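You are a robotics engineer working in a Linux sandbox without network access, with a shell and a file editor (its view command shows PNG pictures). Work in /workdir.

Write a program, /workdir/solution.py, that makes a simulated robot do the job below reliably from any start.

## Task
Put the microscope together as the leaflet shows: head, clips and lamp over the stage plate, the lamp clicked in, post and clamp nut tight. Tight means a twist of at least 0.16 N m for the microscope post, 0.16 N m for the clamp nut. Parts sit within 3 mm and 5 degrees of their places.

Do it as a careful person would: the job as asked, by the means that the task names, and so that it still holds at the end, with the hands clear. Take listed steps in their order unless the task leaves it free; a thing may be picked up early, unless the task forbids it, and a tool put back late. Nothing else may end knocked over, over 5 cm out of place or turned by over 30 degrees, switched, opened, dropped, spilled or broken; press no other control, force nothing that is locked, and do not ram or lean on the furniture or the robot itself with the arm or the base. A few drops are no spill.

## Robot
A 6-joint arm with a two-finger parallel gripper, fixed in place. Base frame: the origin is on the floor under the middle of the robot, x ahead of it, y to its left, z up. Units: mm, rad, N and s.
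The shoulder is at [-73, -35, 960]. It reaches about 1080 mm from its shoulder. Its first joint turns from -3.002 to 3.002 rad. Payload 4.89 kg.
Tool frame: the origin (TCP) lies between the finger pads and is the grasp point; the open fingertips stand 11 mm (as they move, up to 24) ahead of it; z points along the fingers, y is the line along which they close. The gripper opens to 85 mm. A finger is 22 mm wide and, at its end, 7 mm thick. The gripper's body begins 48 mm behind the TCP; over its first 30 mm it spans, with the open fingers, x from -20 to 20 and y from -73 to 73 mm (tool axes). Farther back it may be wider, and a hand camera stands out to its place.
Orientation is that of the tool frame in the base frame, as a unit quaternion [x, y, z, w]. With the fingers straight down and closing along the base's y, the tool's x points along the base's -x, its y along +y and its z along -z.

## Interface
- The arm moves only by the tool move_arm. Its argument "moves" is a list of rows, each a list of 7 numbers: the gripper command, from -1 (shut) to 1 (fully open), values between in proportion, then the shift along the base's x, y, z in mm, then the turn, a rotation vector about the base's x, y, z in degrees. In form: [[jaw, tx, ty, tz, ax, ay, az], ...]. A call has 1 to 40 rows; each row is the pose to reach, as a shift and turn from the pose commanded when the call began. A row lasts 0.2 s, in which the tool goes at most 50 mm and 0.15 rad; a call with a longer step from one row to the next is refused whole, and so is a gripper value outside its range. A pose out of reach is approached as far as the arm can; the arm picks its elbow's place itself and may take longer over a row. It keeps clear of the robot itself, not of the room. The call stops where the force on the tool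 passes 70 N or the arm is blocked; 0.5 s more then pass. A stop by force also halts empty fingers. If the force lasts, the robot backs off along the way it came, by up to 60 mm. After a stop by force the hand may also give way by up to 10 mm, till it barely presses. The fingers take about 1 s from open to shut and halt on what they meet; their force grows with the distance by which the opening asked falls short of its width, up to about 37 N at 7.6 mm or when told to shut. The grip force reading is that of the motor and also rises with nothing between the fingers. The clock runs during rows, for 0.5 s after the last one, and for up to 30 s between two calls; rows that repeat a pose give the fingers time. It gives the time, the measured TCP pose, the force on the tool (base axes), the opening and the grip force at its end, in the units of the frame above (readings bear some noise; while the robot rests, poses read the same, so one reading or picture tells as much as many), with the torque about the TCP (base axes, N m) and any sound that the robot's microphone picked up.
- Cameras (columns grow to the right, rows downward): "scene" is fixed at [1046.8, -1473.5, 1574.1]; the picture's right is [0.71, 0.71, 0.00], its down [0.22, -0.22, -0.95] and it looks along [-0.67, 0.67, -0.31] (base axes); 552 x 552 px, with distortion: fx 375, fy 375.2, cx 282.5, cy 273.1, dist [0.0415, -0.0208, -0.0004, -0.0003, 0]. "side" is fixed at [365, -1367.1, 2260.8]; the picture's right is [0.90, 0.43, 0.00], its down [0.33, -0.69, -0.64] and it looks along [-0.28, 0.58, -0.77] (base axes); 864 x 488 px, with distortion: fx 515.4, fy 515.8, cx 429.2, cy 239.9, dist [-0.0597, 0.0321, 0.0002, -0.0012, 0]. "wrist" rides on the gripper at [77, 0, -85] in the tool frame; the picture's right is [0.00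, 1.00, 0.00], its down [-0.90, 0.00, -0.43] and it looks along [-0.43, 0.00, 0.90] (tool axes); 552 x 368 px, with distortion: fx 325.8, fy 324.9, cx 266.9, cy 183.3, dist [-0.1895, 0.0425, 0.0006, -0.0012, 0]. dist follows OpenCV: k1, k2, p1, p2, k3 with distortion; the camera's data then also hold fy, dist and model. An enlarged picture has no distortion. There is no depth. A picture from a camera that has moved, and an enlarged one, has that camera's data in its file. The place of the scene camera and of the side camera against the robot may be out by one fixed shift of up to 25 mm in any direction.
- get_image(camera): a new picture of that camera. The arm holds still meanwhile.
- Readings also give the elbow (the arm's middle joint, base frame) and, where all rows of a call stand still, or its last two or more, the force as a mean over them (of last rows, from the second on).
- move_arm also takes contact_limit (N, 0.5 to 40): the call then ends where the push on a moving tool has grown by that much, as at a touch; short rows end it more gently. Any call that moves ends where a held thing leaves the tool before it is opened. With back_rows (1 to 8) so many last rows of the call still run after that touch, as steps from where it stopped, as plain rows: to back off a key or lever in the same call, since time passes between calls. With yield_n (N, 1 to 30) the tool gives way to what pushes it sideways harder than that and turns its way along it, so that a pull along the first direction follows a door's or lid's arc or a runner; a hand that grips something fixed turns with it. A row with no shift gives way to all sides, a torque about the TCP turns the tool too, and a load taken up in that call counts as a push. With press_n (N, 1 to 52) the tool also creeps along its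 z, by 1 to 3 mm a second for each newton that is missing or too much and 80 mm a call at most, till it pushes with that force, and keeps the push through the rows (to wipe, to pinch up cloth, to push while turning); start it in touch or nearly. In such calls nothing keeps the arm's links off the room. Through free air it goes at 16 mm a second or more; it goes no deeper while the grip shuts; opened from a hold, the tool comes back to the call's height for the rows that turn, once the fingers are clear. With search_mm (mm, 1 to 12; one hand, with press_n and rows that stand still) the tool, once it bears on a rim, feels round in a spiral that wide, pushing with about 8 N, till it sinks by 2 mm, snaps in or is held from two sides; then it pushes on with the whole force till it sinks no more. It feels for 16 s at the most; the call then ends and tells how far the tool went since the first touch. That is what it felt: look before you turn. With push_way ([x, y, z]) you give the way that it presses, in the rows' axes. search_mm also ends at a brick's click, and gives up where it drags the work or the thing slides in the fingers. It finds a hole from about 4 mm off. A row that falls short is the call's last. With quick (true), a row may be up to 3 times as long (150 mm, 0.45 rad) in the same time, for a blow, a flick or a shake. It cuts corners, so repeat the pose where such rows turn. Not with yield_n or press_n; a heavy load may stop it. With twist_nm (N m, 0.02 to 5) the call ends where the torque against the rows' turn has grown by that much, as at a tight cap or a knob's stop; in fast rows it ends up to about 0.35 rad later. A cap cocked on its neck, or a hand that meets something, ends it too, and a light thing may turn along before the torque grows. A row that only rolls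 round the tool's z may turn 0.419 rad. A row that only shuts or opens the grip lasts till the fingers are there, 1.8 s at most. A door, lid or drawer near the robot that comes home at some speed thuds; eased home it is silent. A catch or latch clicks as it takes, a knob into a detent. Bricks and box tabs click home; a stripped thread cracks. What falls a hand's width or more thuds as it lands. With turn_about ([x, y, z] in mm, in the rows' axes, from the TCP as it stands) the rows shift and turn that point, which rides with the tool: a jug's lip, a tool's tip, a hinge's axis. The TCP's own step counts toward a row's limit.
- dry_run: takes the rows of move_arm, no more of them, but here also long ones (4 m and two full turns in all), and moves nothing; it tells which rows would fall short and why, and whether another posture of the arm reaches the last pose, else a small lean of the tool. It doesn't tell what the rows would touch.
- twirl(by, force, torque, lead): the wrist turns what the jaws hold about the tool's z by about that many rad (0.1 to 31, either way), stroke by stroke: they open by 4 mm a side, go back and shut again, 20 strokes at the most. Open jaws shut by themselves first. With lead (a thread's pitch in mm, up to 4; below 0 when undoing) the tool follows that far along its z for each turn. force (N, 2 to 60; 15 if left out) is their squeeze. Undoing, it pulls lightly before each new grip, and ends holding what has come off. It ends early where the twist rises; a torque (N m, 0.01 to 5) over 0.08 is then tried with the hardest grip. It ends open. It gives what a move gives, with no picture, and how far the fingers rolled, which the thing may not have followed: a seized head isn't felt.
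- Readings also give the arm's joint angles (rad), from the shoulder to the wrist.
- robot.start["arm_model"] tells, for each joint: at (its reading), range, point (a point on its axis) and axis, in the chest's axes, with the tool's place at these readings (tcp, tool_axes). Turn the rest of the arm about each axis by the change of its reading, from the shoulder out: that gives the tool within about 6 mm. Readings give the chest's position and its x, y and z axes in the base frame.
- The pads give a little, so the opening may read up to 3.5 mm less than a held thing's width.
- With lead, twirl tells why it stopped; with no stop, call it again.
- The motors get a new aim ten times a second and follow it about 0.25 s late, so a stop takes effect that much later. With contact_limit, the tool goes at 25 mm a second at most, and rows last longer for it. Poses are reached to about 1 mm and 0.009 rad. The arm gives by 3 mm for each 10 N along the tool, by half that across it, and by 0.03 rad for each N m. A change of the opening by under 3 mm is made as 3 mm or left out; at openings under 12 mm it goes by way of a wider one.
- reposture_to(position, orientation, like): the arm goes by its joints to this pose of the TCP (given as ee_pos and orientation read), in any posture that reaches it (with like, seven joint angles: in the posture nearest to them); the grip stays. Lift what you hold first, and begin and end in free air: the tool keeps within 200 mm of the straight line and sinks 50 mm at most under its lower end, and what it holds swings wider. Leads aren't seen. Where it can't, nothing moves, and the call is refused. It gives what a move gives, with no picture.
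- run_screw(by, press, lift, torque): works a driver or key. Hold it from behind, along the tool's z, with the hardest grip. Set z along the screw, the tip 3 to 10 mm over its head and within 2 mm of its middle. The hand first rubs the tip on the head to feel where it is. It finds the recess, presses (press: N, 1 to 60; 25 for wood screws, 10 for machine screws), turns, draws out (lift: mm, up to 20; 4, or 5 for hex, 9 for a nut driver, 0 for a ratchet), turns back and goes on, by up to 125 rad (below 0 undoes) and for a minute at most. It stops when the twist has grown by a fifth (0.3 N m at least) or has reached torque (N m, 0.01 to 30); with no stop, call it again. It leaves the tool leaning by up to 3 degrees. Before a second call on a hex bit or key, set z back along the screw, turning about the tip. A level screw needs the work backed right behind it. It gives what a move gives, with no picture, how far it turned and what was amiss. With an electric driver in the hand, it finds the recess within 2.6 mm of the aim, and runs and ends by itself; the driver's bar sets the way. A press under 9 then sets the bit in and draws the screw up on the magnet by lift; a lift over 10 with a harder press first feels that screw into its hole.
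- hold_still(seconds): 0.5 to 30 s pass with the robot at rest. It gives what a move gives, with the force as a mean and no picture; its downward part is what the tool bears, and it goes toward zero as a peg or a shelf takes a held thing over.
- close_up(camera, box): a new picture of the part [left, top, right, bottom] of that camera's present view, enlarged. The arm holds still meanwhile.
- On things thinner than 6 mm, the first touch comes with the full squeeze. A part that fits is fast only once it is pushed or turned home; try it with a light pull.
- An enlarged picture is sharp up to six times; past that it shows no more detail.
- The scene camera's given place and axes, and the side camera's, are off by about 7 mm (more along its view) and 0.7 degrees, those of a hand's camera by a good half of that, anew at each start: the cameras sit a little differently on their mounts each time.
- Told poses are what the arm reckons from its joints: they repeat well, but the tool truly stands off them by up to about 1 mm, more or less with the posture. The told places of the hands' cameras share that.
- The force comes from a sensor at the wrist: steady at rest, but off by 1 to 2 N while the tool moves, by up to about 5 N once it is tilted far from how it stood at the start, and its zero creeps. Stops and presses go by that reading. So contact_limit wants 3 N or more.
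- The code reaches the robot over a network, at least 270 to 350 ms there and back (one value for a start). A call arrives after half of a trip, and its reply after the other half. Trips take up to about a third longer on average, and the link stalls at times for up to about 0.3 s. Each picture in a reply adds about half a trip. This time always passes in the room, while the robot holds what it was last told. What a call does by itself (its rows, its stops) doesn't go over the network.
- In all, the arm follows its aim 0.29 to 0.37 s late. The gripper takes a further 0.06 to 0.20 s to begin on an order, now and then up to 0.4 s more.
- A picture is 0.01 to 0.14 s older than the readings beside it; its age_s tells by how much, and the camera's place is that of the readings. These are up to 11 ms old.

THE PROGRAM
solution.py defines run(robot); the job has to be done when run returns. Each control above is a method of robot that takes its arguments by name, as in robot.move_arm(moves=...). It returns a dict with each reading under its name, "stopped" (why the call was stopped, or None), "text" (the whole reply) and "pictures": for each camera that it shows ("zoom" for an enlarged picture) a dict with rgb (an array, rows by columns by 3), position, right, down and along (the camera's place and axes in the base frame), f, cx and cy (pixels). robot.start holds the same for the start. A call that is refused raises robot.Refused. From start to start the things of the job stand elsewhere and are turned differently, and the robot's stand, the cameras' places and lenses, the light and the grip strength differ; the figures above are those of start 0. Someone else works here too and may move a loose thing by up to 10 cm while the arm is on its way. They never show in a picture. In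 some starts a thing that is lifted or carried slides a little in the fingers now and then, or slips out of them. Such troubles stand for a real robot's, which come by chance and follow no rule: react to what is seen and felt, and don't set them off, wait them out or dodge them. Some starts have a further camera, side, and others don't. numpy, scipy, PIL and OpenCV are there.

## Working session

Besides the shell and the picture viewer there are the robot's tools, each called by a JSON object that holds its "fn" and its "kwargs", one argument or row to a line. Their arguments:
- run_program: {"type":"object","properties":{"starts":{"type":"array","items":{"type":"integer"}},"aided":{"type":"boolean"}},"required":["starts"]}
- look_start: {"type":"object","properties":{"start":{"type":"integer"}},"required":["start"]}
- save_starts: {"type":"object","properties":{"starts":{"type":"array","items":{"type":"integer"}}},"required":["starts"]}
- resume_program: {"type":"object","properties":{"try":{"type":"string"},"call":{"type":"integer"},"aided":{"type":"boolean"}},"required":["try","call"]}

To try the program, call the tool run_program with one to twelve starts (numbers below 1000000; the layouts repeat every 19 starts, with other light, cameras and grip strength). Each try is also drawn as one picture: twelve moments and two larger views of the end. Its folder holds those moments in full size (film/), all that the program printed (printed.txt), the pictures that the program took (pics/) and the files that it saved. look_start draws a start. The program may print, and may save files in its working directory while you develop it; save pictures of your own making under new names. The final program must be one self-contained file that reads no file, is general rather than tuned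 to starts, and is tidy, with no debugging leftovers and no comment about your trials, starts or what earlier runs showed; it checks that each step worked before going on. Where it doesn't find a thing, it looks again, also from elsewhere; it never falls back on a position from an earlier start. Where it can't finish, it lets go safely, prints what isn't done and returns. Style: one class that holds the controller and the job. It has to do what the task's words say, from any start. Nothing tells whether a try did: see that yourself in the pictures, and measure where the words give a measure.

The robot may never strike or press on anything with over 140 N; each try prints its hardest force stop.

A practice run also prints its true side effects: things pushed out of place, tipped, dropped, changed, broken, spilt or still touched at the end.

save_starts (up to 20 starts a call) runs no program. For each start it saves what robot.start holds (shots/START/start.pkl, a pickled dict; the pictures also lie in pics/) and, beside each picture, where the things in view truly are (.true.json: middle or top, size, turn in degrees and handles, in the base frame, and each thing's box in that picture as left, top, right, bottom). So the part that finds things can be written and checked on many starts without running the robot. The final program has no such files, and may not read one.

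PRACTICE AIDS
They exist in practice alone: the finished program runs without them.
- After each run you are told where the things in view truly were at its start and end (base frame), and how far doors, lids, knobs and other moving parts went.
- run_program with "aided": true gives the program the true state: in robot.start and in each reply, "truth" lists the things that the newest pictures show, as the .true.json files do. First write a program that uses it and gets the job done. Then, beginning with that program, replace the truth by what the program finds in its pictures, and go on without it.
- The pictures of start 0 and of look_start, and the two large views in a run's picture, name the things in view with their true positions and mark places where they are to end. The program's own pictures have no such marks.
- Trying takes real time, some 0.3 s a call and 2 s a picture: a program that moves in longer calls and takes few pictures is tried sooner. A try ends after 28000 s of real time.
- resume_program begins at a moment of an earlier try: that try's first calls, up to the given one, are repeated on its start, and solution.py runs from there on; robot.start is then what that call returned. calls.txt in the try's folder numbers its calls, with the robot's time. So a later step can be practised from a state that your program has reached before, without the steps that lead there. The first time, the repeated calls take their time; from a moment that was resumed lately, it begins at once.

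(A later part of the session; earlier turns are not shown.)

```bash
cd /workdir; sed -n 461,900p solution.py
```

```text
    'arm': [(pose(-15.4 * Y), 27, 40, 66.8, [0, 180])],
    'nut': [(pose(), 1, 15, 30, [0])],
    'head': [(pose(), 42, 69, 50, [0, 180]), (pose(), 4, 27, 45.4, [90, 270])],
    'eyepiece': [(pose(), 22, 42, 28.6, [0])],
}
# Further grips, good enough to move a part that lies badly or to turn one in its seat, but not to fit it.
MAKESHIFTS = {
    'plate': [(pose(3.6 * Z, rot(X, 90)), 14, 28, 7.3, [0, 180])],
    'clip': [(pose(), -7, -0.5, 12, [0, 90, 180, 270, LEVEL]), (pose(3.2 * Z, rot(X, 90)), 18, 44, 0.8, [0, 180])],
    'lamp': [(along(*BULB), 3.7, 13.5, 12.8, [LEVEL])]
    + [(along(a, b), 0, 9, 5.4, [LEVEL]) for a, b in zip(NECK[1:], NECK[2:])],
    'post': [(pose(), 3, 35, 26, [0]), (pose(), 122, 133, 7.8, [0])],
    'ring': [(pose(6 * Z, rot(X, 90)), 10.5, 18, 10.5, [0, 180])],
    'arm': [(pose(), 1, 39, 36, [90, 270, LEVEL]), (pose(-83 * Y), 9, 26, 59, [90, 270, LEVEL])],
    'nut': [(pose(9.3 * Z, rot(X, 90)), -8, 8, 17.3, [0, 180])],
    'head': [(tube, -24, -1, 34, [90, 270, LEVEL]) for tube in TUBES],
    'eyepiece': [(pose(), 1, 19, 22.4, [0])],
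}
# The leaflet's steps: the part, what it goes onto, its place there, and how far it goes in.
STEPS = {
    'plate': ('foot', pose([0, -25, -3.5]), 4),
    'clip 1': ('foot', pose([-21, 14, 0]), 10),
    'clip 2': ('foot', pose([21, 14, 0]), 10),
    'lamp': ('foot', pose([44, 22, 0], rot(Z, -43.1)), 10),
    'post': ('foot', pose([0, 58, 4]), 12),
    'ring': ('foot', pose([0, 58, 74]), 64),
    'arm': ('foot', pose([0, 58, 86]), 52),
    'nut': ('foot', pose([0, 58, 126.5]), 12),
    'head': ('arm', pose([0, -83, -12]), 38),
    'eyepiece 1': ('head', TUBES[0] @ pose([0, 0, -19]), 20),
    'eyepiece 2': ('head', TUBES[1] @ pose([0, 0, -19]), 20),
}
ROUND = ('plate', 'post', 'ring', 'nut', 'eyepiece')
TRAYS = ('stand-tray', 'optics-tray')
SCREWED = ('post', 'nut')
FASTENED = ('lamp', 'post', 'nut')
CHECKPOINTS = ('lamp', 'ring', 'nut')  # steps after which the whole assembly is looked over
BORNE = {'post': ('ring',), 'ring': ('arm',), 'arm': ('nut', 'head'), 'head': ('eyepiece 1', 'eyepiece 2')}
SHORT = {'plate': 0.8, 'lamp': 1.0, 'post': 5.4, 'nut': 7.4}  # how far above its place a part is first borne
PLAYS = ((6, 0), (3.5, 1), (2, 3))  # the gap between each open finger and the part, and what it costs
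EASY, HARD = 7.5, 15  # the most that a move may cost: as a rule, and as a last resort
HEAD_PLAY = 0.6  # degrees about the post that the head goes before the arm follows
TUBE_PLAY = 2.5  # the same where the head is held by one of its tubes
LEAF_PLAY = 2.0  # degrees by which a clip lags behind the fingertips that drag its leaf
PLATE_DROP = 3.0  # the plate's recess leaves too little to grip, so it is let go above its place
PARTS = ('head', 'arm', 'plate', 'post', 'eyepiece 1', 'eyepiece 2', 'ring', 'nut', 'lamp', 'clip 1', 'clip 2')


def kind_of(name):
    return name.split()[0]


def floor_rests(kind):
    """The rests of a part that need no holder."""
    return [rest for rest in RESTS[kind] if apply(rest, CLOUDS[kind])[:, 2].min() < 1]


def any_rests(kind):
    """Poses of a part with any side up, as when it leans on something."""
    if kind in ROUND:
        return [resting(kind, rot(X, tilt)) for tilt in range(0, 91 if kind in ('plate', 'ring') else 181, 10)]
    return [resting(kind, rot(X, tilt) @ rot(Z, way)) for tilt in range(0, 181, 18)
            for way in np.linspace(0, 360, 1 + int(19 * np.sin(np.radians(tilt))), endpoint=False)]


def apart(kind, a, b):
    """How far two poses of a part differ, in mm and in degrees; a round part may be turned about its axis."""
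    middle = MIDDLES[kind]
    cosine = a[:3, 2] @ b[:3, 2] if kind in ROUND else (np.trace(a[:3, :3].T @ b[:3, :3]) - 1) / 2
    return np.linalg.norm(apply(a, middle) - apply(b, middle)), np.degrees(np.arccos(np.clip(cosine, -1, 1)))


def spins(kind, T):
    """The poses that a part at T can't be told from; for a round part, the first has its y level."""
    if kind not in ROUND:
        return [T]
    start = np.degrees(np.arctan2(T[2, 1], T[2, 0]))
    return [T @ pose(R=rot(Z, start + turn)) for turn in range(0, 360, 20)]


def grip_cost(grip, depth):
    """How poor a grip is when the fingertips go this far past the part's axis: by the length that the pads hold."""
    held = 0.5 * np.count_nonzero(grip['strip'] < depth - 0.7)
    return 14 / held + 6 / max(grip['width'], 2) if held >= 2 else np.inf


class Trouble(Exception):
    """A step that did not go as it should; the greater its weight, the less often it is tried again."""

    def __init__(self, what, weight=1):
        super().__init__(what)
        self.weight = weight


# -------------------------------------------------------------------- the robot

CAMERA_MOUNT = pose([77, 0, -85],
                    Rotation.from_matrix([[0, -0.9028, -0.43], [1, 0, 0], [0, -0.43, 0.9028]]).as_matrix())
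DOWN = np.diag([-1.0, 1.0, -1.0])
BENCH_GUESS = 740.0
WRIST_RADIUS = 62.0
LEAFLET_DISTANCE = 160.0  # from the middle of the foot to the leaflet that stands behind it


def tip(width):
    """How far the fingertips stand ahead of the TCP at this opening."""
    return 24.3 - 57.15 * (1 - np.sqrt(1 - ((width / 2 - 5.87) / 57.15) ** 2))


def hand_boxes(width):
    """The fingers, links, body and camera as boxes (low and high corners) in the tool frame."""
    h, t = width / 2, tip(width)
    side = np.array([[[-11, h, t - 7], [11, h + 8, t]], [[-11, h, t - 38], [11, h + 13, t - 7]],
                     [[-19, h, t - 60], [19, h + 32, t - 38]], [[-20, 0, -90], [20, max(h + 32, 68), -50]]])
    other = np.stack([side[:, 0], side[:, 1]], axis=1)
    other[:, :, 1] = -side[:, ::-1, 1]
    return np.vstack([side, other, [[[-52, -42, -150], [40, 42, -70]], [[40, -17, -125], [104, 17, -78]],
                                    [[-45, -45, -300], [45, 45, -150]]]])


class MicroscopeJob:
    """Controls the arm and assembles the microscope."""

    def __init__(self, robot):
        self.robot = robot
        model = robot.start['arm_model']
        points = np.array(model['point']) + robot.start['chest position']
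        side = unit(model['axis'][1])
        flat = points - np.outer(points @ side, side)
        self.shoulder = points[0]
        self.side_offset = (points[6] - points[0]) @ side
        self.upper_arm = np.linalg.norm(flat[3] - flat[1])
        self.forearm = np.linalg.norm(flat[4] - flat[3])
        tcp, axes = np.array(model['tcp']) + robot.start['chest position'], np.array(model['tool_axes'])
        self.hand_length = (tcp - points[5]) @ axes[2]
        self.wrist_length = (points[4] - points[6]) @ unit(model['axis'][5])
        self.roll_limit = model['range'][6][1]
        self.lens = robot.start['pictures']['wrist']
        self.camera_error = pose()
        self.jaw, self.held_width = 1.0, 0.0
        self.things, self.done, self.held, self.grasp = {}, [], None, pose()
        self.views, self.last_seen, self.fitted, self.fastened = {}, {}, set(), set()
        self.corrections = dict.fromkeys(STEPS, 0)
        self.failed_grips, self.doubtful, self.jolted = [], [], False
        self.seen_grasp, self.free_force = (pose(), 0.0), np.zeros(3)
        self.floor, self.white = BENCH_GUESS, np.ones(3)
        self.take(robot.start)

    # ---------------------------------------------------------------- arm

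    def take(self, reply):
        self.reply = reply
        self.tool = pose(reply['ee_pos'], Rotation.from_quat(reply['orientation']).as_matrix())
        self.force = np.array(reply['contact_force'], float)
        self.width = float(reply['gripper_width'])

    def call(self, control, **arguments):
        try:
            return control(**arguments)
        except self.robot.Refused as refusal:
            raise Trouble(f'the robot refused a call ({refusal})') from None

    def command(self, control, **arguments):
        """Calls a control that moves the arm, and notices a click or a lost part."""
        self.take(self.call(control, **arguments))
        if self.held == 'lamp' and 'snap' in self.reply['text']:
            self.fastened.add('lamp')
        if self.held and ('left the tool' in self.reply['text']
                          or self.width < min(self.held_width - 3, 0.6 * self.held_width)):
            name, self.held = self.held, None
            self.lose(name, apply(self.tool @ self.grasp, MIDDLES[kind_of(name)]))
            self.set_jaws(max(60, self.held_width + 10))
            raise Trouble('it slipped out of the fingers')

    def posture(self, T):
        """Elbow-up posture for the tool pose T: the angles that orient the tool, the wrist's
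        joints and the reach to spare in mm (negative where T can't be taken)."""
        z = T[:3, 2]
        wrist = T[:3, 3] - self.hand_length * z
        r = wrist - self.shoulder
        pan = np.arctan2(r[1], r[0]) - np.arcsin(min(1.0, self.side_offset / np.hypot(r[0], r[1])))
        out, side = np.array([np.cos(pan), np.sin(pan), 0]), np.array([-np.sin(pan), np.cos(pan), 0])
        axis = unit(np.cross(side, z))
        inner = wrist + self.wrist_length * axis
        span = np.hypot((inner - self.shoulder) @ out, inner[2] - self.shoulder[2])
        roll = np.arctan2(-axis @ T[:3, 1], axis @ T[:3, 0])
        angles = np.array([pan, np.arctan2(axis[2], -axis @ out), np.arccos(side @ z), roll])
        spare = min(self.upper_arm + self.forearm - 8 - span, span - 240, 300 * (self.roll_limit - 0.12 - abs(roll)))
        return angles, np.array([wrist, inner, inner - self.side_offset * side]), spare

    @staticmethod
    def orientation(angles):
        pan, pitch, yaw, roll = angles
        out, side = np.array([np.cos(pan), np.sin(pan), 0]), np.array([-np.sin(pan), np.cos(pan), 0])
        axis = -out * np.cos(pitch) + Z * np.sin(pitch)
        z = side * np.cos(yaw) + np.cross(axis, side) * np.sin(yaw)
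        x = axis * np.cos(roll) + np.cross(z, axis) * np.sin(roll)
        return np.c_[x, np.cross(z, x), z]

    def between(self, a, b, step=40.0, turn=0.13):
        """Poses from a (left out) to b on a straight line, turning the way the wrist's range allows."""
        qa, qb = self.posture(a)[0], self.posture(b)[0]
        n = int(max(1, np.ceil(np.linalg.norm(b[:3, 3] - a[:3, 3]) / step),
                    np.ceil(np.linalg.norm(turn_between(a, b)) / turn), np.ceil(abs(qb[3] - qa[3]) / turn)))
        while True:
            way = [pose(a[:3, 3] + (b[:3, 3] - a[:3, 3]) * k / n, self.orientation(qa + (qb - qa) * k / n))
                   for k in range(1, n + 1)]
            if max(np.linalg.norm(turn_between(p, q)) for p, q in zip([a] + way, way)) <= 1.1 * turn:
                return way
            n += 1 + n // 8

    def follow(self, way, settle=2, **options):
        """Runs through these tool poses; False if a call was stopped."""
        way = list(way) + [way[-1]] * settle
        origin = self.tool
        for first in range(0, len(way), 40):
            part = way[first:first + 40]
            rows = [[self.jaw, *(T[:3, 3] - origin[:3, 3]), *np.degrees(turn_between(origin, T))] for T in part]
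            self.command(self.robot.move_arm, moves=[[float(v) for v in row] for row in rows], **options)
            origin = part[-1]
            if self.reply['stopped'] or np.linalg.norm(self.tool[:3, 3] - origin[:3, 3]) > 15:
                return False
        return True

    def move(self, T, step=40.0, turn=0.13, **options):
        return self.follow(self.between(self.tool, T, step, turn), **options)

    def set_jaws(self, width):
        self.jaw = float(np.clip(width / 42.5 - 1, -1, 1))
        self.command(self.robot.move_arm, moves=[[self.jaw, 0, 0, 0, 0, 0, 0]] * 2)

    def press(self, axis, force, seconds=1.6, **options):
        """Pushes the held part against axis with this force."""
        rows = [[self.jaw, 0, 0, 0, 0, 0, 0]] * round(5 * seconds)
        self.command(self.robot.move_arm, moves=rows, press_n=force, push_way=(-axis).tolist(), **options)

    # ---------------------------------------------------------------- pictures

    def picture(self, centre, radius):
        """An enlarged, undistorted wrist picture of the ball round centre."""
        lens = self.lens
        height, width = lens['rgb'].shape[:2]
        c = apply(inv(self.tool @ CAMERA_MOUNT @ self.camera_error), centre)
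        xy = c[:2] / c[2]
        r2 = xy @ xy
        u, v = xy * (1 + lens['dist'][0] * r2 + lens['dist'][1] * r2 * r2) * lens['f'] + [lens['cx'], lens['cy']]
        half = float(np.clip(lens['f'] * radius / c[2], height / 12, height / 2))
        wide = min(half * width / height, width / 2)
        u, v = np.clip(u, wide, width - wide), np.clip(v, half, height - half)
        window = [int(u - wide), int(v - half), int(u + wide), int(v + half)]
        return self.make_view(self.call(self.robot.close_up, camera='wrist', box=window)['pictures']['zoom'])

    def make_view(self, shot):
        told = self.tool @ CAMERA_MOUNT
        image = cv2.GaussianBlur(np.asarray(shot['rgb'], np.float32), (0, 0), 0.9)
        return dict(image=image, told=told, T=told @ self.camera_error, f=shot['f'],
                    c=np.array([shot['cx'], shot['cy']]),
                    hand=[box(low, high, DARK, self.tool) for low, high in hand_boxes(self.width)[:8]])

    def viewpoint(self, centre, distance, heading, slant):
        """Tool pose whose camera sees centre above the fingers, looking slant degrees off the vertical."""
        R = rot(Z, heading) @ rot(Y, 15 - slant) @ DOWN
        eye = centre - distance * (R @ rot(Y, -15) @ Z)
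        return pose(eye - R @ CAMERA_MOUNT[:3, 3], R)

    # ---------------------------------------------------------------- finding the work

    def foot_in(self, view):
        """The foot's pose if this view shows it: a pale oblong of its size that bears its holes."""
        image = view['image']
        bright = image.sum(axis=2) > 0.55 * np.percentile(image.sum(axis=2), 98)
        low, cell, contours = view['T'][:2, 3] - 700, 2.0, []
        for warmth in (0.72, 0.8, 0.88, 0.96, 1.04, 1.12):
            pale = bright & (image[..., 0] > warmth * image[..., 1])
            plan = from_above(view, pale.astype(np.uint8), BENCH_GUESS + 22, low, low + 1400, cell)
            plan = cv2.morphologyEx(plan, cv2.MORPH_OPEN, np.ones((5, 5), np.uint8))
            contours += cv2.findContours(plan, cv2.RETR_EXTERNAL, cv2.CHAIN_APPROX_SIMPLE)[0]
        best = (None, 0.55)
        for contour in contours:
            centre, size, angle = cv2.minAreaRect(contour)
            short, long = sorted(np.array(size) * cell)
            if not (100 < short < 155 and 140 < long < 210):
                continue
            middle = np.r_[low + np.array(centre) * cell, BENCH_GUESS + 22]
            for flip, scale in itertools.product((0, 180), (1.0, 172 / long)):
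                eye = view['T'][:3, 3]
                T = pose(eye + (middle - eye) * scale, rot(Z, angle + flip + 90 * (size[0] > size[1])))
                T, support = fit(SHAPES['foot'], T, [view], reaches=(12, 8, 5, 3, 2, 1),
                                 slack=(20, 20, 20, 1, 1, 10))[:2]
                support *= fit(SHAPES['foot'][1:], T, [view], reaches=(1,), slack=[0.1] * 6)[1]
                if support > best[1] and abs(T[2, 3] - middle[2]) < 55:
                    best = (level(T), support)
        return best[0]

    def search_foot(self):
        """Sweeps the surroundings with the wrist camera, starting where the arm stands."""
        r = self.tool[:3, 3] - self.shoulder
        first = np.degrees(np.arctan2(r[1], r[0]))
        for radius, turn in itertools.product((500, 620), (0, -30, 30, -60, 60)):
            R = rot(Z, first + turn)
            T = pose(self.shoulder + R @ [radius, 0, 160], R @ rot(Y, -12) @ DOWN)
            if abs(first + turn) < 140 and self.move(T):
                foot = self.foot_in(self.picture(apply(T, [0, 0, 300]), 1000))
                if foot is not None:
                    return foot
        return None

    def calibrate(self):
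        """Finds how the wrist camera sits on its mount, the foot's exact pose, and the light's colour."""
        views = self.look(self.cloud('foot'), 7, 260, ['foot'])
        foot, support, self.camera_error, _ = fit(
            SHAPES['foot'], self.things['foot'], views, slack=(20, 20, 20, 0.01, 0.01, 5), camera=self.camera_error,
            reaches=(16, 12, 12, 8, 8, 5, 5, 3, 3, 2, 2, 1.2, 0.8, 0.5, 0.3, 0.3))
        self.things['foot'], self.floor = foot, foot[2, 3] - 22
        spots = apply(foot, [[[45, -40, 0], [-45, -40, 0], [-40, 40, 0], [0, 25, 0], [35, 50, 0]]])
        self.white = np.median([sample(v['image'], project(v, spots)) for v in views], axis=(0, 1, 2)) / [1, 0.97, 0.88]
        return support > 0.85

    def blueness(self, view):
        image = view['image'] / self.white
        return np.clip((image[..., 2] / (image[..., 1] + 0.002) - 1) / 0.3, 0, 1).astype(np.float32)

    def blue_patches(self, view):
        """The level poses of the tray-sized blue patches in a view."""
        low, cell = view['T'][:2, 3] - 900, 2.0
        plan = from_above(view, (self.blueness(view) > 0.5).astype(np.uint8), self.floor + 6, low, low + 1800, cell)
        plan = cv2.morphologyEx(plan, cv2.MORPH_OPEN, np.ones((2, 2)))
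        found = []
        for contour in cv2.findContours(plan, cv2.RETR_EXTERNAL, cv2.CHAIN_APPROX_SIMPLE)[0]:
            centre, size, angle = cv2.minAreaRect(contour)
            if 120 < min(size) * cell < 260 and max(size) * cell < 340:
                middle = [*(low + np.array(centre) * cell), self.floor + 4]
                found.append(pose(middle, rot(Z, angle + 90 * (size[0] < size[1]))))
        return found

    def fit_tray(self, patch, views):
        """Which tray a blue patch is, told by its holders, and its pose, taken from its outline."""
        guesses = [T for view in views for T in self.blue_patches(view) if np.linalg.norm((T - patch)[:3, 3]) < 100]
        blue = [dict(view, image=np.dstack([60 * self.blueness(view)] * 3)) for view in views]
        T = max((fit(TRAY_OUTLINE, T, blue, reaches=(10, 6, 4, 3), slack=(15, 15, 0.01, 0.01, 0.01, 5))
                 for T in guesses + [patch]), key=lambda found: found[1])[0]
        ways = [(kind, T @ pose(R=rot(Z, flip))) for kind in TRAYS for flip in (0, 180)]
        return max(ways, key=lambda way: fit(SHAPES[way[0]], way[1], views, reaches=(2, 1),
                                             slack=(1, 1, 0.1, 0.1, 0.1, 0.1))[1])

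    def survey(self):
        """Looks over the trays beside the foot and finds the parts."""
        areas = []
        for x in (0, -250, 250):
            overview = self.look(apply(self.things['foot'], [[x - 400, 0, 0], [x + 400, 0, 0]]), 1, 560)[0]
            for patch in self.blue_patches(overview):
                if all(np.linalg.norm((patch - area[1])[:3, 3]) > 150 for area in areas):
                    views = self.look(apply(patch, [[-120, -85, 0], [120, 85, 40]]), 3, 420)
                    kind, T = self.fit_tray(patch, views)
                    self.things[kind] = T
                    areas.append((views, T, (300, 230)))
            if len(areas) >= len(TRAYS):
                break
        for name in PARTS:
            T, score = self.make_out(name, areas)
            if score > CLEAR:
                self.things[name] = T
            elif T is not None:
                self.last_seen[name] = apply(T, MIDDLES[kind_of(name)])

    def cloud(self, name):
        return apply(self.things[name], CLOUDS[kind_of(name)])

    def middle(self, name):
        return apply(self.things[name], MIDDLES[kind_of(name)])

    def shapes_near(self, centre, radius, without=()):
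        return [s for name, T in self.things.items() if name not in without and name not in TRAYS
                and np.linalg.norm(self.cloud(name) - centre, axis=1).min() < radius
                for s in placed(SHAPES[kind_of(name)], T)]

    def covered(self, view, names):
        """The pixels of a view that these things take up."""
        height, width = view['image'].shape[:2]
        mask = np.zeros((height, width), bool)
        for name in names:
            u, v = np.round(project(view, self.cloud(name))).astype(int).T
            inside = (u >= 0) & (u < width) & (v >= 0) & (v < height)
            mask[v[inside], u[inside]] = True
        return ndimage.binary_dilation(mask, iterations=int(2 * view['f'] / (view['T'][2, 3] - self.floor)) + 1)

    def classify(self, view, name, spread):
        """Marks how dark, light or colourless the picture is within spread mm of each pixel; known parts stay open."""
        image = view['image'] / self.white
        grey = image.mean(axis=2)
        stage = ['plate'] if 'plate' in self.fitted and name != 'plate' else []
        bare_foot = self.covered(view, ['foot']) & (grey > 0.55) & (image[..., 2] < 0.95 * image[..., 0])
        bare_stage = self.covered(view, stage) & (grey < 0.5)
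        tint = (image[..., 1] - image[..., 0]) / (grey + 0.05)
        plain = np.clip((0.125 - tint) / 0.06, 0, 1) * ~(bare_foot | bare_stage)
        dark = plain * np.clip((0.66 - grey) / 0.15, 0, 1)
        alike = 0.65 * (bare_foot if name in ('arm', 'head') else bare_stage * (kind_of(name) not in ('clip', 'post')))
        px = view['f'] / (view['T'][2, 3] - self.floor)
        maps = {OTHER: np.maximum(alike, ndimage.grey_closing(plain, int(20 * px))), CHROME: plain, STRAY_DARK: dark,
                DARK: dark + alike * bare_stage, LIGHT: alike * bare_foot + plain * np.clip((grey - 0.32) / 0.12, 0, 1)}
        known = self.covered(view, [other for other in self.things if other in STEPS and other not in [name] + stage])
        known[[0, -1]] = known[:, [0, -1]] = True
        spread = max(3, int(spread * px) | 1)
        view['classes'] = {colour: np.where(known, np.nan, ndimage.maximum_filter(value, spread)).astype(np.float32)
                           for colour, value in maps.items()}

    def refine(self, name, T, views, reaches=(3, 2, 1.2, 0.7, 0.4, 0.3)):
        """Fits a part's pose to the views; returns it and the share of its outline seen (0 if it can't lie there)."""
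        kind = kind_of(name)
        others = self.shapes_near(apply(T, MIDDLES[kind]), 110, [name])
        on_floor = abs(T[2, 2]) > 0.9998 and T[2, 3] < self.floor + 14
        tilt = 10 if kind in ('clip', 'lamp') else 0.2 if on_floor else 5
        slack, axes = (5, 5, 4, tilt, tilt, 10), np.eye(3)
        if kind == 'clip' and abs(T[2, 2]) < 0.02:
            slack, axes = (5, 5, 5, 10, 0.2, 10), T[:3, :3]
        T, support = fit(SHAPES[kind], T, views, others, reaches, slack, axes, pivot=MIDDLES[kind])[:2]
        x, y, z = apply(inv(self.things['foot']) @ T, CLOUDS[kind]).T
        sunk = np.mean((z < -27) | (z < -7) & (np.abs(x) < 57) & (np.abs(y) < 82))
        return T, support * (sunk < 0.1)

    def areas_at(self, views, centre, size):
        """The levels on which a part near centre may lie: the bench or a tray, and the foot."""
        foot = self.things['foot']
        levels = [self.floor + 3]
        if np.all(np.abs(apply(inv(foot), centre)[:2]) < np.array([60, 85]) + size / 2):
            levels.append(self.floor + 22)
        return [(views, pose([*centre[:2], z], foot[:3, :3]), (size, size)) for z in levels]

    def recognise(self, name, areas, rests, rough=False):
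        """Searches areas (views, pose, size) for a part in these rests; returns its likeliest pose and a score."""
        kind, guesses = kind_of(name), []
        for views, area, size in areas:
            for view in views:
                self.classify(view, name, SPREAD * rough)
            guesses += [(*guess, views) for guess in sweep(views, SHAPES[kind], rests, area, size)
                        if apply(inv(self.things['foot']), guess[1][:3, 3])[1] < LEAFLET_DISTANCE - 10]
        best, tried = (None, 0.0), []
        for colours, T, views in sorted(guesses, key=lambda guess: -guess[0]):
            if len(tried) == (40 if rough else 12) or colours < best[1]:
                break
```

```bash
cd /workdir; sed -n 901,1350p solution.py
```

```text
            if not any(np.all(np.less(apart(kind, T, U), (6, 12 if rough else 25))) for U in tried):
                tried.append(T)
                if rough:
                    T = self.refine(name, T, views, (7, 5, 4))[0]
                T, edges = self.refine(name, T, views)
                if colours * edges > best[1]:
                    best = (T, colours * edges)
        return best

    def make_out(self, name, areas):
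        """Searches areas seen from afar for a part at rest, and again more loosely, as gloss may hide its colours."""
        rests = RESTS[kind_of(name)]
        found = self.recognise(name, areas, rests)
        loosely = self.recognise(name, areas, rests, rough=True) if found[1] <= CLEAR else found
        return loosely if loosely[1] > CLEAR else found

    def caught(self, name, views):
        """The likeliest pose of a part that hangs in its seat, part of the way down or cocked, and the share seen."""
        leans = [UPRIGHT] + [rot(rot(Z, way) @ X, tilt) for tilt in (15, 30) for way in range(0, 360, 60)]
        turns = (0,) if kind_of(name) in ROUND else (0, 12, -12)
        found = [(self.goal(name) @ pose(height * Z, lean @ rot(Z, turn)), 0)
                 for height, lean, turn in itertools.product(range(4, STEPS[name][2] + 5, 8), leans, turns)]
        for count, reaches in ((None, (7, 5, 3, 2, 1.2)), (30, (5, 4, 3, 2, 1.2)), (10, (3, 2, 1.2, 0.7, 0.4, 0.3))):
            found = sorted((self.refine(name, T, views, reaches) for T, _ in found[:count]), key=lambda way: -way[1])
        return found[0]

    def strays(self, name, views, area, size):
        """The likeliest places on the area where the classified views agree on something that is no known part."""
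        x, y = np.meshgrid(*[np.arange(-size / 2, size / 2, 2.0)] * 2)
        layers = []
        for height in (8, 14, 22):
            points = apply(area, np.dstack([x, y, np.full(x.shape, height)]))
            seen = np.array([sample(view['classes'][CHROME], project(view, points)) for view in views])
            layers.append(np.where(np.isfinite(seen).sum(axis=0) > 1, np.fmin.reduce(seen), 0))
        radius = RADII[kind_of(name)]
        solid = ndimage.uniform_filter(layers, (1, 5, 5)).max(axis=0)
        bulk = ndimage.gaussian_filter(solid, radius / 6)
        u, v, _ = np.moveaxis(apply(inv(self.things['foot']), points), 2, 0)
        possible = (v < LEAFLET_DISTANCE - 10) & ((np.abs(u) > 72) | (np.abs(v) > 97))
        alone = ndimage.uniform_filter(solid, int(radius) + 25) < 0.25
        peaks = (bulk == ndimage.maximum_filter(bulk, int(radius))) & (ndimage.maximum_filter(solid, 9) > 0.6)
        return points[peaks & possible & alone][np.argsort(-bulk[peaks & possible & alone])[:2]]

    # ---------------------------------------------------------------- keeping track of the parts

    def goal(self, name):
        base, place, _ = STEPS[name]
        allowance = ARM_DRAG * (name == 'arm' and 'nut' not in self.fastened)
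        return self.things[base] @ place @ pose(R=rot(Z, allowance))

    def engaged(self, name):
        """Whether a part is on or in its seat, though perhaps not yet home."""
        base, _, depth = STEPS[name]
        if base not in self.things:
            return False
        T = inv(self.goal(name)) @ self.things[name]
        return np.hypot(*T[:2, 3]) < 5 and -4 < T[2, 3] < depth + 4 and T[2, 2] > 0.96

    def bears(self, name):
        """Whether a later part has been fitted onto this one."""
        return not self.fitted.isdisjoint(BORNE.get(name, ()))

    def locked(self, name):
        """Whether a part must no longer be lifted, as the whole stand would come with it."""
        return name in self.fastened or self.bears(name)

    def loose(self):
        return [name for name in self.things if name in STEPS and name not in self.fitted and not self.engaged(name)]

    def seated(self, name):
        """Whether a part is down in its seat, whichever way it points."""
        T = inv(self.goal(name)) @ self.things[name]
        leeway = 1 + 0.2 * self.corrections[name]
        aside, slope = (1.8, 2.8) if name == 'plate' and 'clip 1' not in self.fitted else (5, 9)
        errors = np.hypot(*T[:2, 3]) / aside, abs(T[2, 3]) / 2.3, tilt_of(T) / slope
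        return self.engaged(name) and max(errors) < leeway

    def askew(self, name):
        """The turn in degrees about the upright that would make a part point the right way."""
        return np.degrees(turn_between(self.things[name], self.goal(name))[2])

    def off_plate(self, clip):
        """Whether a clip's leaf has swung off the plate, so that it has to be lifted back over the plate's rim."""
        return np.linalg.norm((self.cloud(clip) - self.middle('plate'))[:, :2], axis=1).min() > 27.6

    def sits(self, name):
        """Whether a part is seated, fastened if it has to be, and points the right way."""
        if not self.seated(name) or name in FASTENED and name not in self.fastened:
            return False
        limit = {'arm': 0.9 + 0.5 * ('head' in self.fitted) + 0.5 * self.bears('head'),
                 'head': 2 + self.bears('head'), 'lamp': 2 + 1.5 * ('post' in self.fitted)}.get(name, 2)
        return kind_of(name) in ROUND or abs(self.askew(name)) < limit * (1 + 0.3 * self.corrections[name])

    def measure(self, name):
        """Fits a part's pose to new pictures from close by; False if it is not where it was taken to be."""
        kind, start, engaged = kind_of(name), self.things[name], name in self.fitted or self.engaged(name)
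        views = self.views[name] = self.look(self.cloud(name), 2, 220, [name])
        best = self.refine(name, start, views)

        def consider(T, *reaches):
            nonlocal best
            if T is not None:
                T, support = self.refine(name, T, views, *reaches)
                best = (T, support) if support > best[1] + 0.02 else best

        if engaged:
            goal = self.goal(name)
            consider(pose(goal[:3, 3], swing(start[:3, 2], goal[:3, 2]) @ start[:3, :3]), (1.2, 0.7, 0.4, 0.3))
            start = pose([*goal[:2, 3], start[2, 3]], start[:3, :3])
        for turn in sorted(range(-180, 180, 3), key=abs)[1:] if engaged and kind not in ROUND else ():
            if best[1] > (0.75 if abs(turn) < 10 else 0.6):
                break
            consider(start @ pose(R=rot(Z, turn)))
        if best[1] < (0.5 if engaged else 0.8):
            consider(self.recognise(name, self.areas_at(views, self.middle(name), 48), RESTS[kind])[0])
        least, sure = (0.48, 0.52) if engaged else SUPPORTS.get(kind, (0.48, 0.65))
        if best[1] < (0.7 if self.failed_grips and not engaged else sure):
            views += self.look(apply(pose(self.middle(name)), [[-50, -50, -10], [50, 50, 20]]), 3, 260, [name])
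            best = self.refine(name, best[0], views)
            for rests, rough in ((RESTS[kind], False), (any_rests(kind), True)):
                consider(self.recognise(name, self.areas_at(views[2:], self.middle(name), 64), rests, rough)[0])
        if kind == 'nut' and not engaged and tilt_of(best[0]) < 10:
            overturned = best[0] @ pose(16.5 * Z, rot(X, 180))
            if fit(NUT_HOLE, overturned, views, reaches=(1.2, 0.6), slack=(1, 1, 1, 0.1, 0.1, 0.1))[1] > 0.25:
                best = (self.refine(name, overturned, views)[0], best[1])
        if best[1] < least:
            return False
        if name == 'head':
            self.shift(name, best[0])
        self.things[name] = best[0]
        return True

    def lose(self, name, last_seen):
        self.last_seen[name] = last_seen
        self.fitted.discard(name)
        del self.things[name]

    def found_at(self, name, guess):
        """Whether a close look shows a missing part at or near the pose guessed."""
        self.things[name] = guess
        with contextlib.suppress(Trouble):
            if self.measure(name):
                return True
        del self.things[name]
        return False

    def found_caught(self, name):
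        """Whether a missing part has fallen onto its seat and hangs there."""
        self.things[name] = self.goal(name) @ pose(STEPS[name][2] / 2 * Z)
        try:
            views = self.look(np.vstack([self.cloud(name) + shift * Z for shift in (-20, 20)]), 3, 240, [name])
        finally:
            del self.things[name]
        T, support = self.caught(name, views)
        return support > 0.5 and self.found_at(name, T)

    def locate(self, name):
        """Finds a part's exact pose; if it is gone, searches from its last place outward."""
        if name in self.things:
            if self.measure(name):
                return
            if self.locked(name):
                raise Trouble('it cannot be made out', weight=4)
            self.lose(name, self.middle(name))
        kind, foot = kind_of(name), self.things['foot']
        near = self.last_seen.get(name, foot[:3, 3])
        base, _, depth = STEPS[name]
        by_seat = (name != 'plate' and name in self.last_seen and base in self.fitted | {'foot'}
                   and np.linalg.norm(near - self.goal(name)[:3, 3]) < RADII[kind] + depth + 30)
        if by_seat and self.found_at(name, self.goal(name)):
            return
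        tiles = apply(foot, list(itertools.product((0, -230, 230, -460, 460), (40, -110), [0])))
        for centre in [near] + sorted(tiles, key=lambda tile: np.linalg.norm(tile - near)):
            area = pose([*centre[:2], self.floor], foot[:3, :3])
            try:
                views = self.look(apply(area, [[-120, -110, 0], [120, 110, 40]]), 3, 420)
            except Trouble:
                continue
            T, score = self.make_out(name, self.areas_at(views, centre, 280))
            spots = [pose([*spot[:2], self.floor + 3]) @ RESTS[kind][0] for spot in self.strays(name, views, area, 280)]
            if any(self.found_at(name, guess) for guess in [T] * bool(score > 0.13) + spots):
                return
        if not (by_seat and self.found_caught(name)):
            raise Trouble('it cannot be found', weight=3)

    def review(self, name):
        """Looks whether the loose parts round this one are still in their places, and finds those that aren't."""
        near = [other for other in self.loose()
                if other != name and np.linalg.norm(self.middle(other) - self.middle(name)) < 200]
        if near:
            views = self.look(np.vstack([self.cloud(other) for other in near]), 1, 380, near)
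            for other in near:
                T, support = self.refine(other, self.things[other], views, (2, 1.2, 0.7))
                if support < 0.4 or apart(kind_of(other), T, self.things[other])[0] > 6:
                    self.locate(other)

    def inspect(self):
        """Looks over the assembly from several sides; a part that seems out of place counts as not done."""
        assembly = self.done + ['foot']
        views = self.look(np.vstack([self.cloud(name) for name in assembly]), 4, 280, assembly)
        self.check_foot(views)
        for name in [name for name in self.done if name not in self.doubtful]:
            T, support = self.refine(name, self.things[name], views)
            before, self.things[name] = self.things[name], T
            if support < 0.62 or not self.sits(name):
                self.done.remove(name)
            self.things[name] = before

    def shift(self, base, T):
        """Takes T as the pose of base, and lets the parts fitted to it go along."""
        change = T @ inv(self.things[base])
        self.things[base] = T
        for name in self.fitted:
            if STEPS[name][0] == base:
                self.shift(name, change @ self.things[name])

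    def base_stands(self, base):
        """Looks past the held part whether what it goes onto is still in its place."""
        view = self.picture(self.middle(base), RADII[base] + 10)
        view['hand'] += placed(SHAPES[kind_of(self.held)], self.tool @ self.grasp)
        others = self.shapes_near(self.things[base][:3, 3], 150, [base, self.held])
        T, support = max((fit(SHAPES[base], self.things[base], [view], others, (*wide, 2.5, 1.6, 1, 0.6, 0.4, 0.3),
                              (3, 3, 0.05, 0.02, 0.02, 2))[:2] for wide in ((), (7, 5, 4))), key=lambda found: found[1])
        if support > 0.6 and apart(base, T, self.things[base])[0] > 2.5:
            self.shift(base, T)
        return support > 0.35

    def check_foot(self, views=None):
        """Looks whether the foot still stands in its place, and finds it again if it does not."""
        others = self.shapes_near(self.middle('foot'), 150, ['foot'])
        views = views or self.look(self.cloud('foot'), 2, 380, self.done + ['foot'])
        self.jolted = False
        guesses = [self.things['foot']] + [T for T in map(self.foot_in, views) if T is not None]
        for guess in guesses:
            guess = pose([*guess[:2, 3], self.floor + 22], guess[:3, :3])
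            T, support = fit(SHAPES['foot'], guess, views, others, reaches=(8, 5, 3, 2, 1, 0.5),
                             slack=(9, 9, 0.05, 0.01, 0.01, 5))[:2]
            if support > 0.6:
                if np.any(np.greater(apart('foot', T, self.things['foot']), (1.0, 0.6))):
                    self.shift('foot', T)
                return

    # ---------------------------------------------------------------- keeping clear

    def obstacles(self, *without):
        return np.vstack([self.cloud(name) for name in self.things if name not in without and name != self.held])

    def ground(self, T):
        """The height of what lies under T: a tray's floor or the bench."""
        trays = [self.things[name] for name in TRAYS if name in self.things]
        return self.floor + 4 * any(np.all(np.abs((inv(P) @ T)[:2, 3]) < [155, 120]) for P in trays)

    def elbow_room(self, T, boxes):
        """The least of the reach to spare, the wrist's gap to bench and parts, and the gap to the leaflet."""
        _, joints, spare = self.posture(T)
        corners = apply(T, corners_of(boxes))
        x, y, z = apply(inv(self.things['foot']), np.vstack([corners, joints])).T
        radius = np.r_[np.zeros(len(corners)), [WRIST_RADIUS] * len(joints)]
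        leaflet = np.max([0.9 * (LEAFLET_DISTANCE + 0.5 * z - y), z - 270, np.abs(x) - 330], axis=0) - radius
        gaps = [joints[:, 2].min() - self.floor - 25]
        if gaps[0] < 320:
            gaps += [np.linalg.norm(joints - apply(P, MIDDLES[kind_of(name)]), axis=1).min() - RADII[kind_of(name)]
                     for name, P in self.things.items() if name in STEPS and name != self.held]
        return min(spare + 10, leaflet.min(), min(gaps) - WRIST_RADIUS)

    def clearance(self, T, cloud):
        """The gap in mm between the hand at T, with what it holds, and everything else."""
        bodies = [(T, hand_boxes(self.width))]
        if self.held:
            load = CLOUDS[kind_of(self.held)]
            bodies.append((T @ self.grasp, np.array([[load.min(axis=0), load.max(axis=0)]])))
        least = min(30, self.elbow_room(*bodies[0]))
        for P, boxes in bodies:
            p = apply(inv(P), cloud)
            p = p[p[:, 2] < boxes[:, 1, 2].max() + 30]
            p = p[np.all((p > boxes[:, 0].min(axis=0) - 30) & (p < boxes[:, 1].max(axis=0) + 30), axis=1)]
            gaps = np.linalg.norm(np.clip(p, boxes[:, :1], boxes[:, 1:]) - p, axis=2)
            least = min(gaps.min(initial=least), apply(P, corners_of(boxes))[:, 2].min() - self.floor - 4)
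        return least

    def backed(self, T):
        """T drawn back along the fingers till the hand is in the clear."""
        cloud = self.obstacles()[::2]
        ways = [T @ pose(-back * Z) for back in range(30, 111, 10)]
        return max(ways, key=lambda U: min(12, self.clearance(U, cloud)))

    def raised(self, T, height):
        """T brought up to this height, and in toward the shoulder as far as the reach asks."""
        T = pose([*T[:2, 3], max(height, T[2, 3])], T[:3, :3])
        inward = unit((self.shoulder - T[:3, 3]) * [1, 1, 0])
        for _ in range(30):
            if self.posture(T)[2] > 3:
                break
            T = pose(5 * inward) @ T
        return T

    def way_out(self, T, cloud):
        """T and, if something overhangs it, a pose farther back along the fingers; None if the way up stays shut."""
        enough = min(4, self.clearance(T, cloud))
        for back in range(0, 121, 15):
            U = T @ pose(-back * Z)
            heights = np.arange(U[2, 3], self.floor + 260, 20)
            if all(self.clearance(self.raised(U, height), cloud) >= enough for height in heights):
                return [T] + [U] * (back > 0)
        return None

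    def travel(self, goal):
        """Goes to goal, up and over whatever stands in the way."""
        cloud = self.obstacles()[::3]
        leave, arrive = self.way_out(self.tool, cloud) or [self.tool], self.way_out(goal, cloud)
        best = (-np.inf, None)
        for rise in (None, 0, 25, 50, 80, 110, 150, 200, 260, 330) if arrive else ():
            stops = middle = [self.tool, goal]
            if rise is not None:
                height = max(leave[-1][2, 3], arrive[-1][2, 3]) + rise
                middle = [self.raised(leave[-1], height), self.raised(arrive[-1], height)]
                stops = leave + middle + arrive[::-1]
            gap = min(self.clearance(T, cloud) for T in middle[:1] + self.between(*middle, 20))
            if gap > best[0]:
                best = (gap, stops)
            if gap >= 12:
                break
        gap, stops = best
        if gap < 3:
            raise Trouble('there is no free way for the hand')
        step = 30 if self.held else 45
        if not self.follow([T for a, b in zip(stops, stops[1:]) for T in self.between(a, b, step) + [b]], settle=1):
            raise Trouble('the arm was stopped on its way')

    def look(self, points, count=2, distance=230, without=()):
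        """Views of these points from count well spread places that the hand can take."""
        centre = (points.min(axis=0) + points.max(axis=0)) / 2
        radius = np.linalg.norm(points - centre, axis=1).max() + 8
        bearing = np.degrees(np.arctan2(*(centre - self.shoulder)[1::-1]))
        cloud, blockers = self.obstacles()[::3], self.shapes_near(centre, 160, without)
        points = points[::1 + len(points) // 150]
        places = []
        for turn, slant, farther in itertools.product(range(-120, 121, 30), (8, 24, 38, 52), (0, 70)):
            T = self.viewpoint(centre, distance + farther, bearing + turn, slant)
            if self.clearance(T, cloud) > 14:
                eye = apply(T, CAMERA_MOUNT[:3, 3])
                seen = np.mean(cast(blockers, eye, points)[0] > 0.99)
                places.append((T, unit(eye - centre), seen - abs(slant - 24) / 150 - abs(turn) / 900 - farther / 300))
        if not places:
            raise Trouble('there is no place to look from')
        chosen = []
        for _ in range(count):
            chosen.append(max(places, key=lambda place: place[2] + min(
                [0.8] + [np.arccos(min(1, place[1] @ other[1])) + 0.1 * np.linalg.norm(turn_between(place[0], other[0]))
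                         for other in chosen])))
        way = sorted((place[0] for place in chosen), key=lambda T: self.posture(T)[0][3])
        roll = self.posture(self.tool)[0][3]
        if abs(self.posture(way[-1])[0][3] - roll) < abs(self.posture(way[0])[0][3] - roll):
            way.reverse()
        views = []
        for T in way:
            self.travel(T)
            views.append(self.picture(centre, radius))
        return views

    def fingertips_on(self, spot, motion):
        """The tool pose with most room in which an edge of the shut fingertips lies on spot and can go this motion."""
        cloud = self.obstacles()
        cloud = cloud[(cloud[:, 2] > spot[2] + 4) | (np.linalg.norm(cloud - spot, axis=1) > 55)][::2]
        best = (7, None)
        for lean, heading in itertools.product(sorted(range(-45, 46, 10), key=abs), range(0, 360, 15)):
            T = pose(spot, rot(Z, heading) @ rot(Y, lean) @ DOWN) @ pose([11 * np.sign(lean), 0, -tip(0)])
            ways = (T, motion @ T, pose(8 * Z) @ T @ pose(-40 * Z), pose(8 * Z) @ motion @ T @ pose(-40 * Z))
            if self.clearance(T, cloud) > best[0]:
                best = max(best, (min(12, *(self.clearance(U, cloud) for U in ways)), T), key=lambda way: way[0])
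        if best[1] is None:
            raise Trouble('the fingers cannot get at it', weight=4)
        return best[1]

    # ---------------------------------------------------------------- choosing a grip

    @staticmethod
    def grips(kind, T, makeshifts):
        """Ways to grip a part: the tool's pose in its frame with the fingertips on its axis, and the strip gripped."""
        found = []
        for i, (frame, low, high, width, turns) in enumerate(GRIPS[kind] + MAKESHIFTS[kind] * makeshifts):
            makeshift = i >= len(GRIPS[kind])
            up = (T @ frame)[2, :3]
            if LEVEL in turns:
                level_turn = np.degrees(np.arctan2(up[1], up[0]))
                turns = turns[:-1] + [level_turn, level_turn + 180] * bool(abs(up[2]) < 0.7)
            heights = np.linspace(low - 5, high + 5, 5) if makeshift else low + np.arange(0.15, 1.1, 0.3) * (high - low)
            for turn, lean, height in itertools.product(turns, np.arange(-180, 180, 7.5), heights):
                G = frame @ pose(height * Z, rot(Z, turn) @ rot(Y, lean) @ DOWN) @ pose(-tip(width) * Z)
                strip = apply(inv(G) @ frame, np.outer(np.arange(low, high, 0.5), Z))
                strip = strip[np.abs(strip[:, 0]) < 10, 2] - tip(width)
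                depth = min(strip.max() + 8 * abs(np.sin(np.radians(lean))), strip.min() + 32)
                if abs(lean) > 5 or height == heights[0]:
                    grip = dict(G=G, width=width, lean=lean, strip=strip, depth=depth, firm=width > 8 and not makeshift)
                    found.append(dict(grip, least=grip_cost(grip, depth)))
        return found

    def room(self, T, width, play, cloud):
        """How far the hand at T can go on along its z, opened by play a side and as far from all beside it."""
        boxes = hand_boxes(width)
        low, high = boxes[:, 0, :2] - play * 0.7, boxes[:, 1, :2] + play * 0.7
        low[:3, 1], high[4:7, 1] = width / 2 + 0.5, -width / 2 - 0.5
        high[:4, 1] += play
        low[4:8, 1] -= play
        low[8:], high[8:], boxes[8:, 1, 2] = boxes[8:, 0, :2] - 8, boxes[8:, 1, :2] + 8, boxes[8:, 1, 2] + 6
        x, y, z = apply(inv(T), cloud).T
        near = (np.abs(y) < high[:, 1].max()) & (z < np.where(np.abs(x) < 25, 65, -25))
        x, y, z = x[near], y[near], z[near]
        inside = (x > low[:, :1]) & (x < high[:, :1]) & (y > low[:, 1:]) & (y < high[:, 1:])
        ahead = np.where(inside, z - boxes[:, 1, 2:], 40).min(initial=40)
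        opened = apply(T, corners_of(hand_boxes(width + 2 * play)) + (tip(width) - tip(width + 2 * play)) * Z)
        return min(ahead, (opened[:, 2].min() - self.ground(T)) / -T[2, 2]) - 1.3 / -T[2, 2]

    def station(self, name, T, grips, aim='floor'):
        """A place where a part may be taken or put: its poses there, what is near, and how each grip would lean."""
        kind = kind_of(name)
        cloud = self.obstacles(name)
        away = np.linalg.norm(cloud[:, :2] - T[:2, 3], axis=1)
        cloud = cloud[(away < 160 + 2 * (cloud[:, 2] - self.floor)) & ((away < 65) | (np.arange(len(cloud)) % 3 == 0))]
        poses = np.array(spins(kind, T))
        tools = np.einsum('sij,gjk->gsik', poses[:, :3, :3], np.array([grip['G'][:3, :3] for grip in grips]))
        up = tools[..., 2, :]
        lean = (np.arccos(np.clip(-up[..., 2], -1, 1)) / 0.8) ** 2 + (up[..., 1] / 0.3) ** 2
        lean[(up[..., 2] > -0.4) | (np.abs(up[..., 1]) > 0.55)] = np.inf
        for tool in self.failed_grips:
            if np.linalg.norm(tool[:3, 3] - T[:3, 3]) < 2 * RADII[kind] + 20:
                lean += 1.5 * (np.einsum('gsik,ik->gs', tools, tool[:3, :3]) > 2.8)
        if aim == 'goal' and (name in FASTENED or not (self.seated(name) or self.bears(name))):
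            lean += np.array([[np.inf if not grip['firm'] or kind in SCREWED and grip['lean']
                               else (grip['lean'] / (40 if kind == 'lamp' else 20)) ** 2] for grip in grips])
        shifts = [0 * Z, 30 * Z] + [-36 * T[:3, 2] - 6 * Z] * (aim == 'flip')
        return dict(name=name, aim=aim, poses=poses, shifts=shifts, cloud=np.vstack([cloud, cloud[::3] - 15 * Z]),
                    lean=lean, known={}, reached=False)

    @staticmethod
    def blocks_sight(cloud, tool, target):
        """Whether a point of the cloud stands in the camera's line of sight to target."""
        way = unit(apply(tool, CAMERA_MOUNT[:3, 3]) - target)
        offsets = cloud[cloud[:, 2] > target[2] + 15] - target
        return np.any(np.sum(offsets ** 2, axis=1) - (offsets @ way) ** 2 < 50)

    def option(self, station, grips, i):
        """The best way to have the part in grip i at a station: cost, depth, play and the part's pose."""
        if i not in station['known']:
            grip, kind, ways = grips[i], kind_of(station['name']), []
            for P, lean in zip(station['poses'], station['lean'][i]):
                if lean < np.inf:
                    tool = P @ grip['G']
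                    spare = min(self.elbow_room(pose(shift) @ tool, hand_boxes(60)) for shift in station['shifts'])
                    if spare > 12:
```

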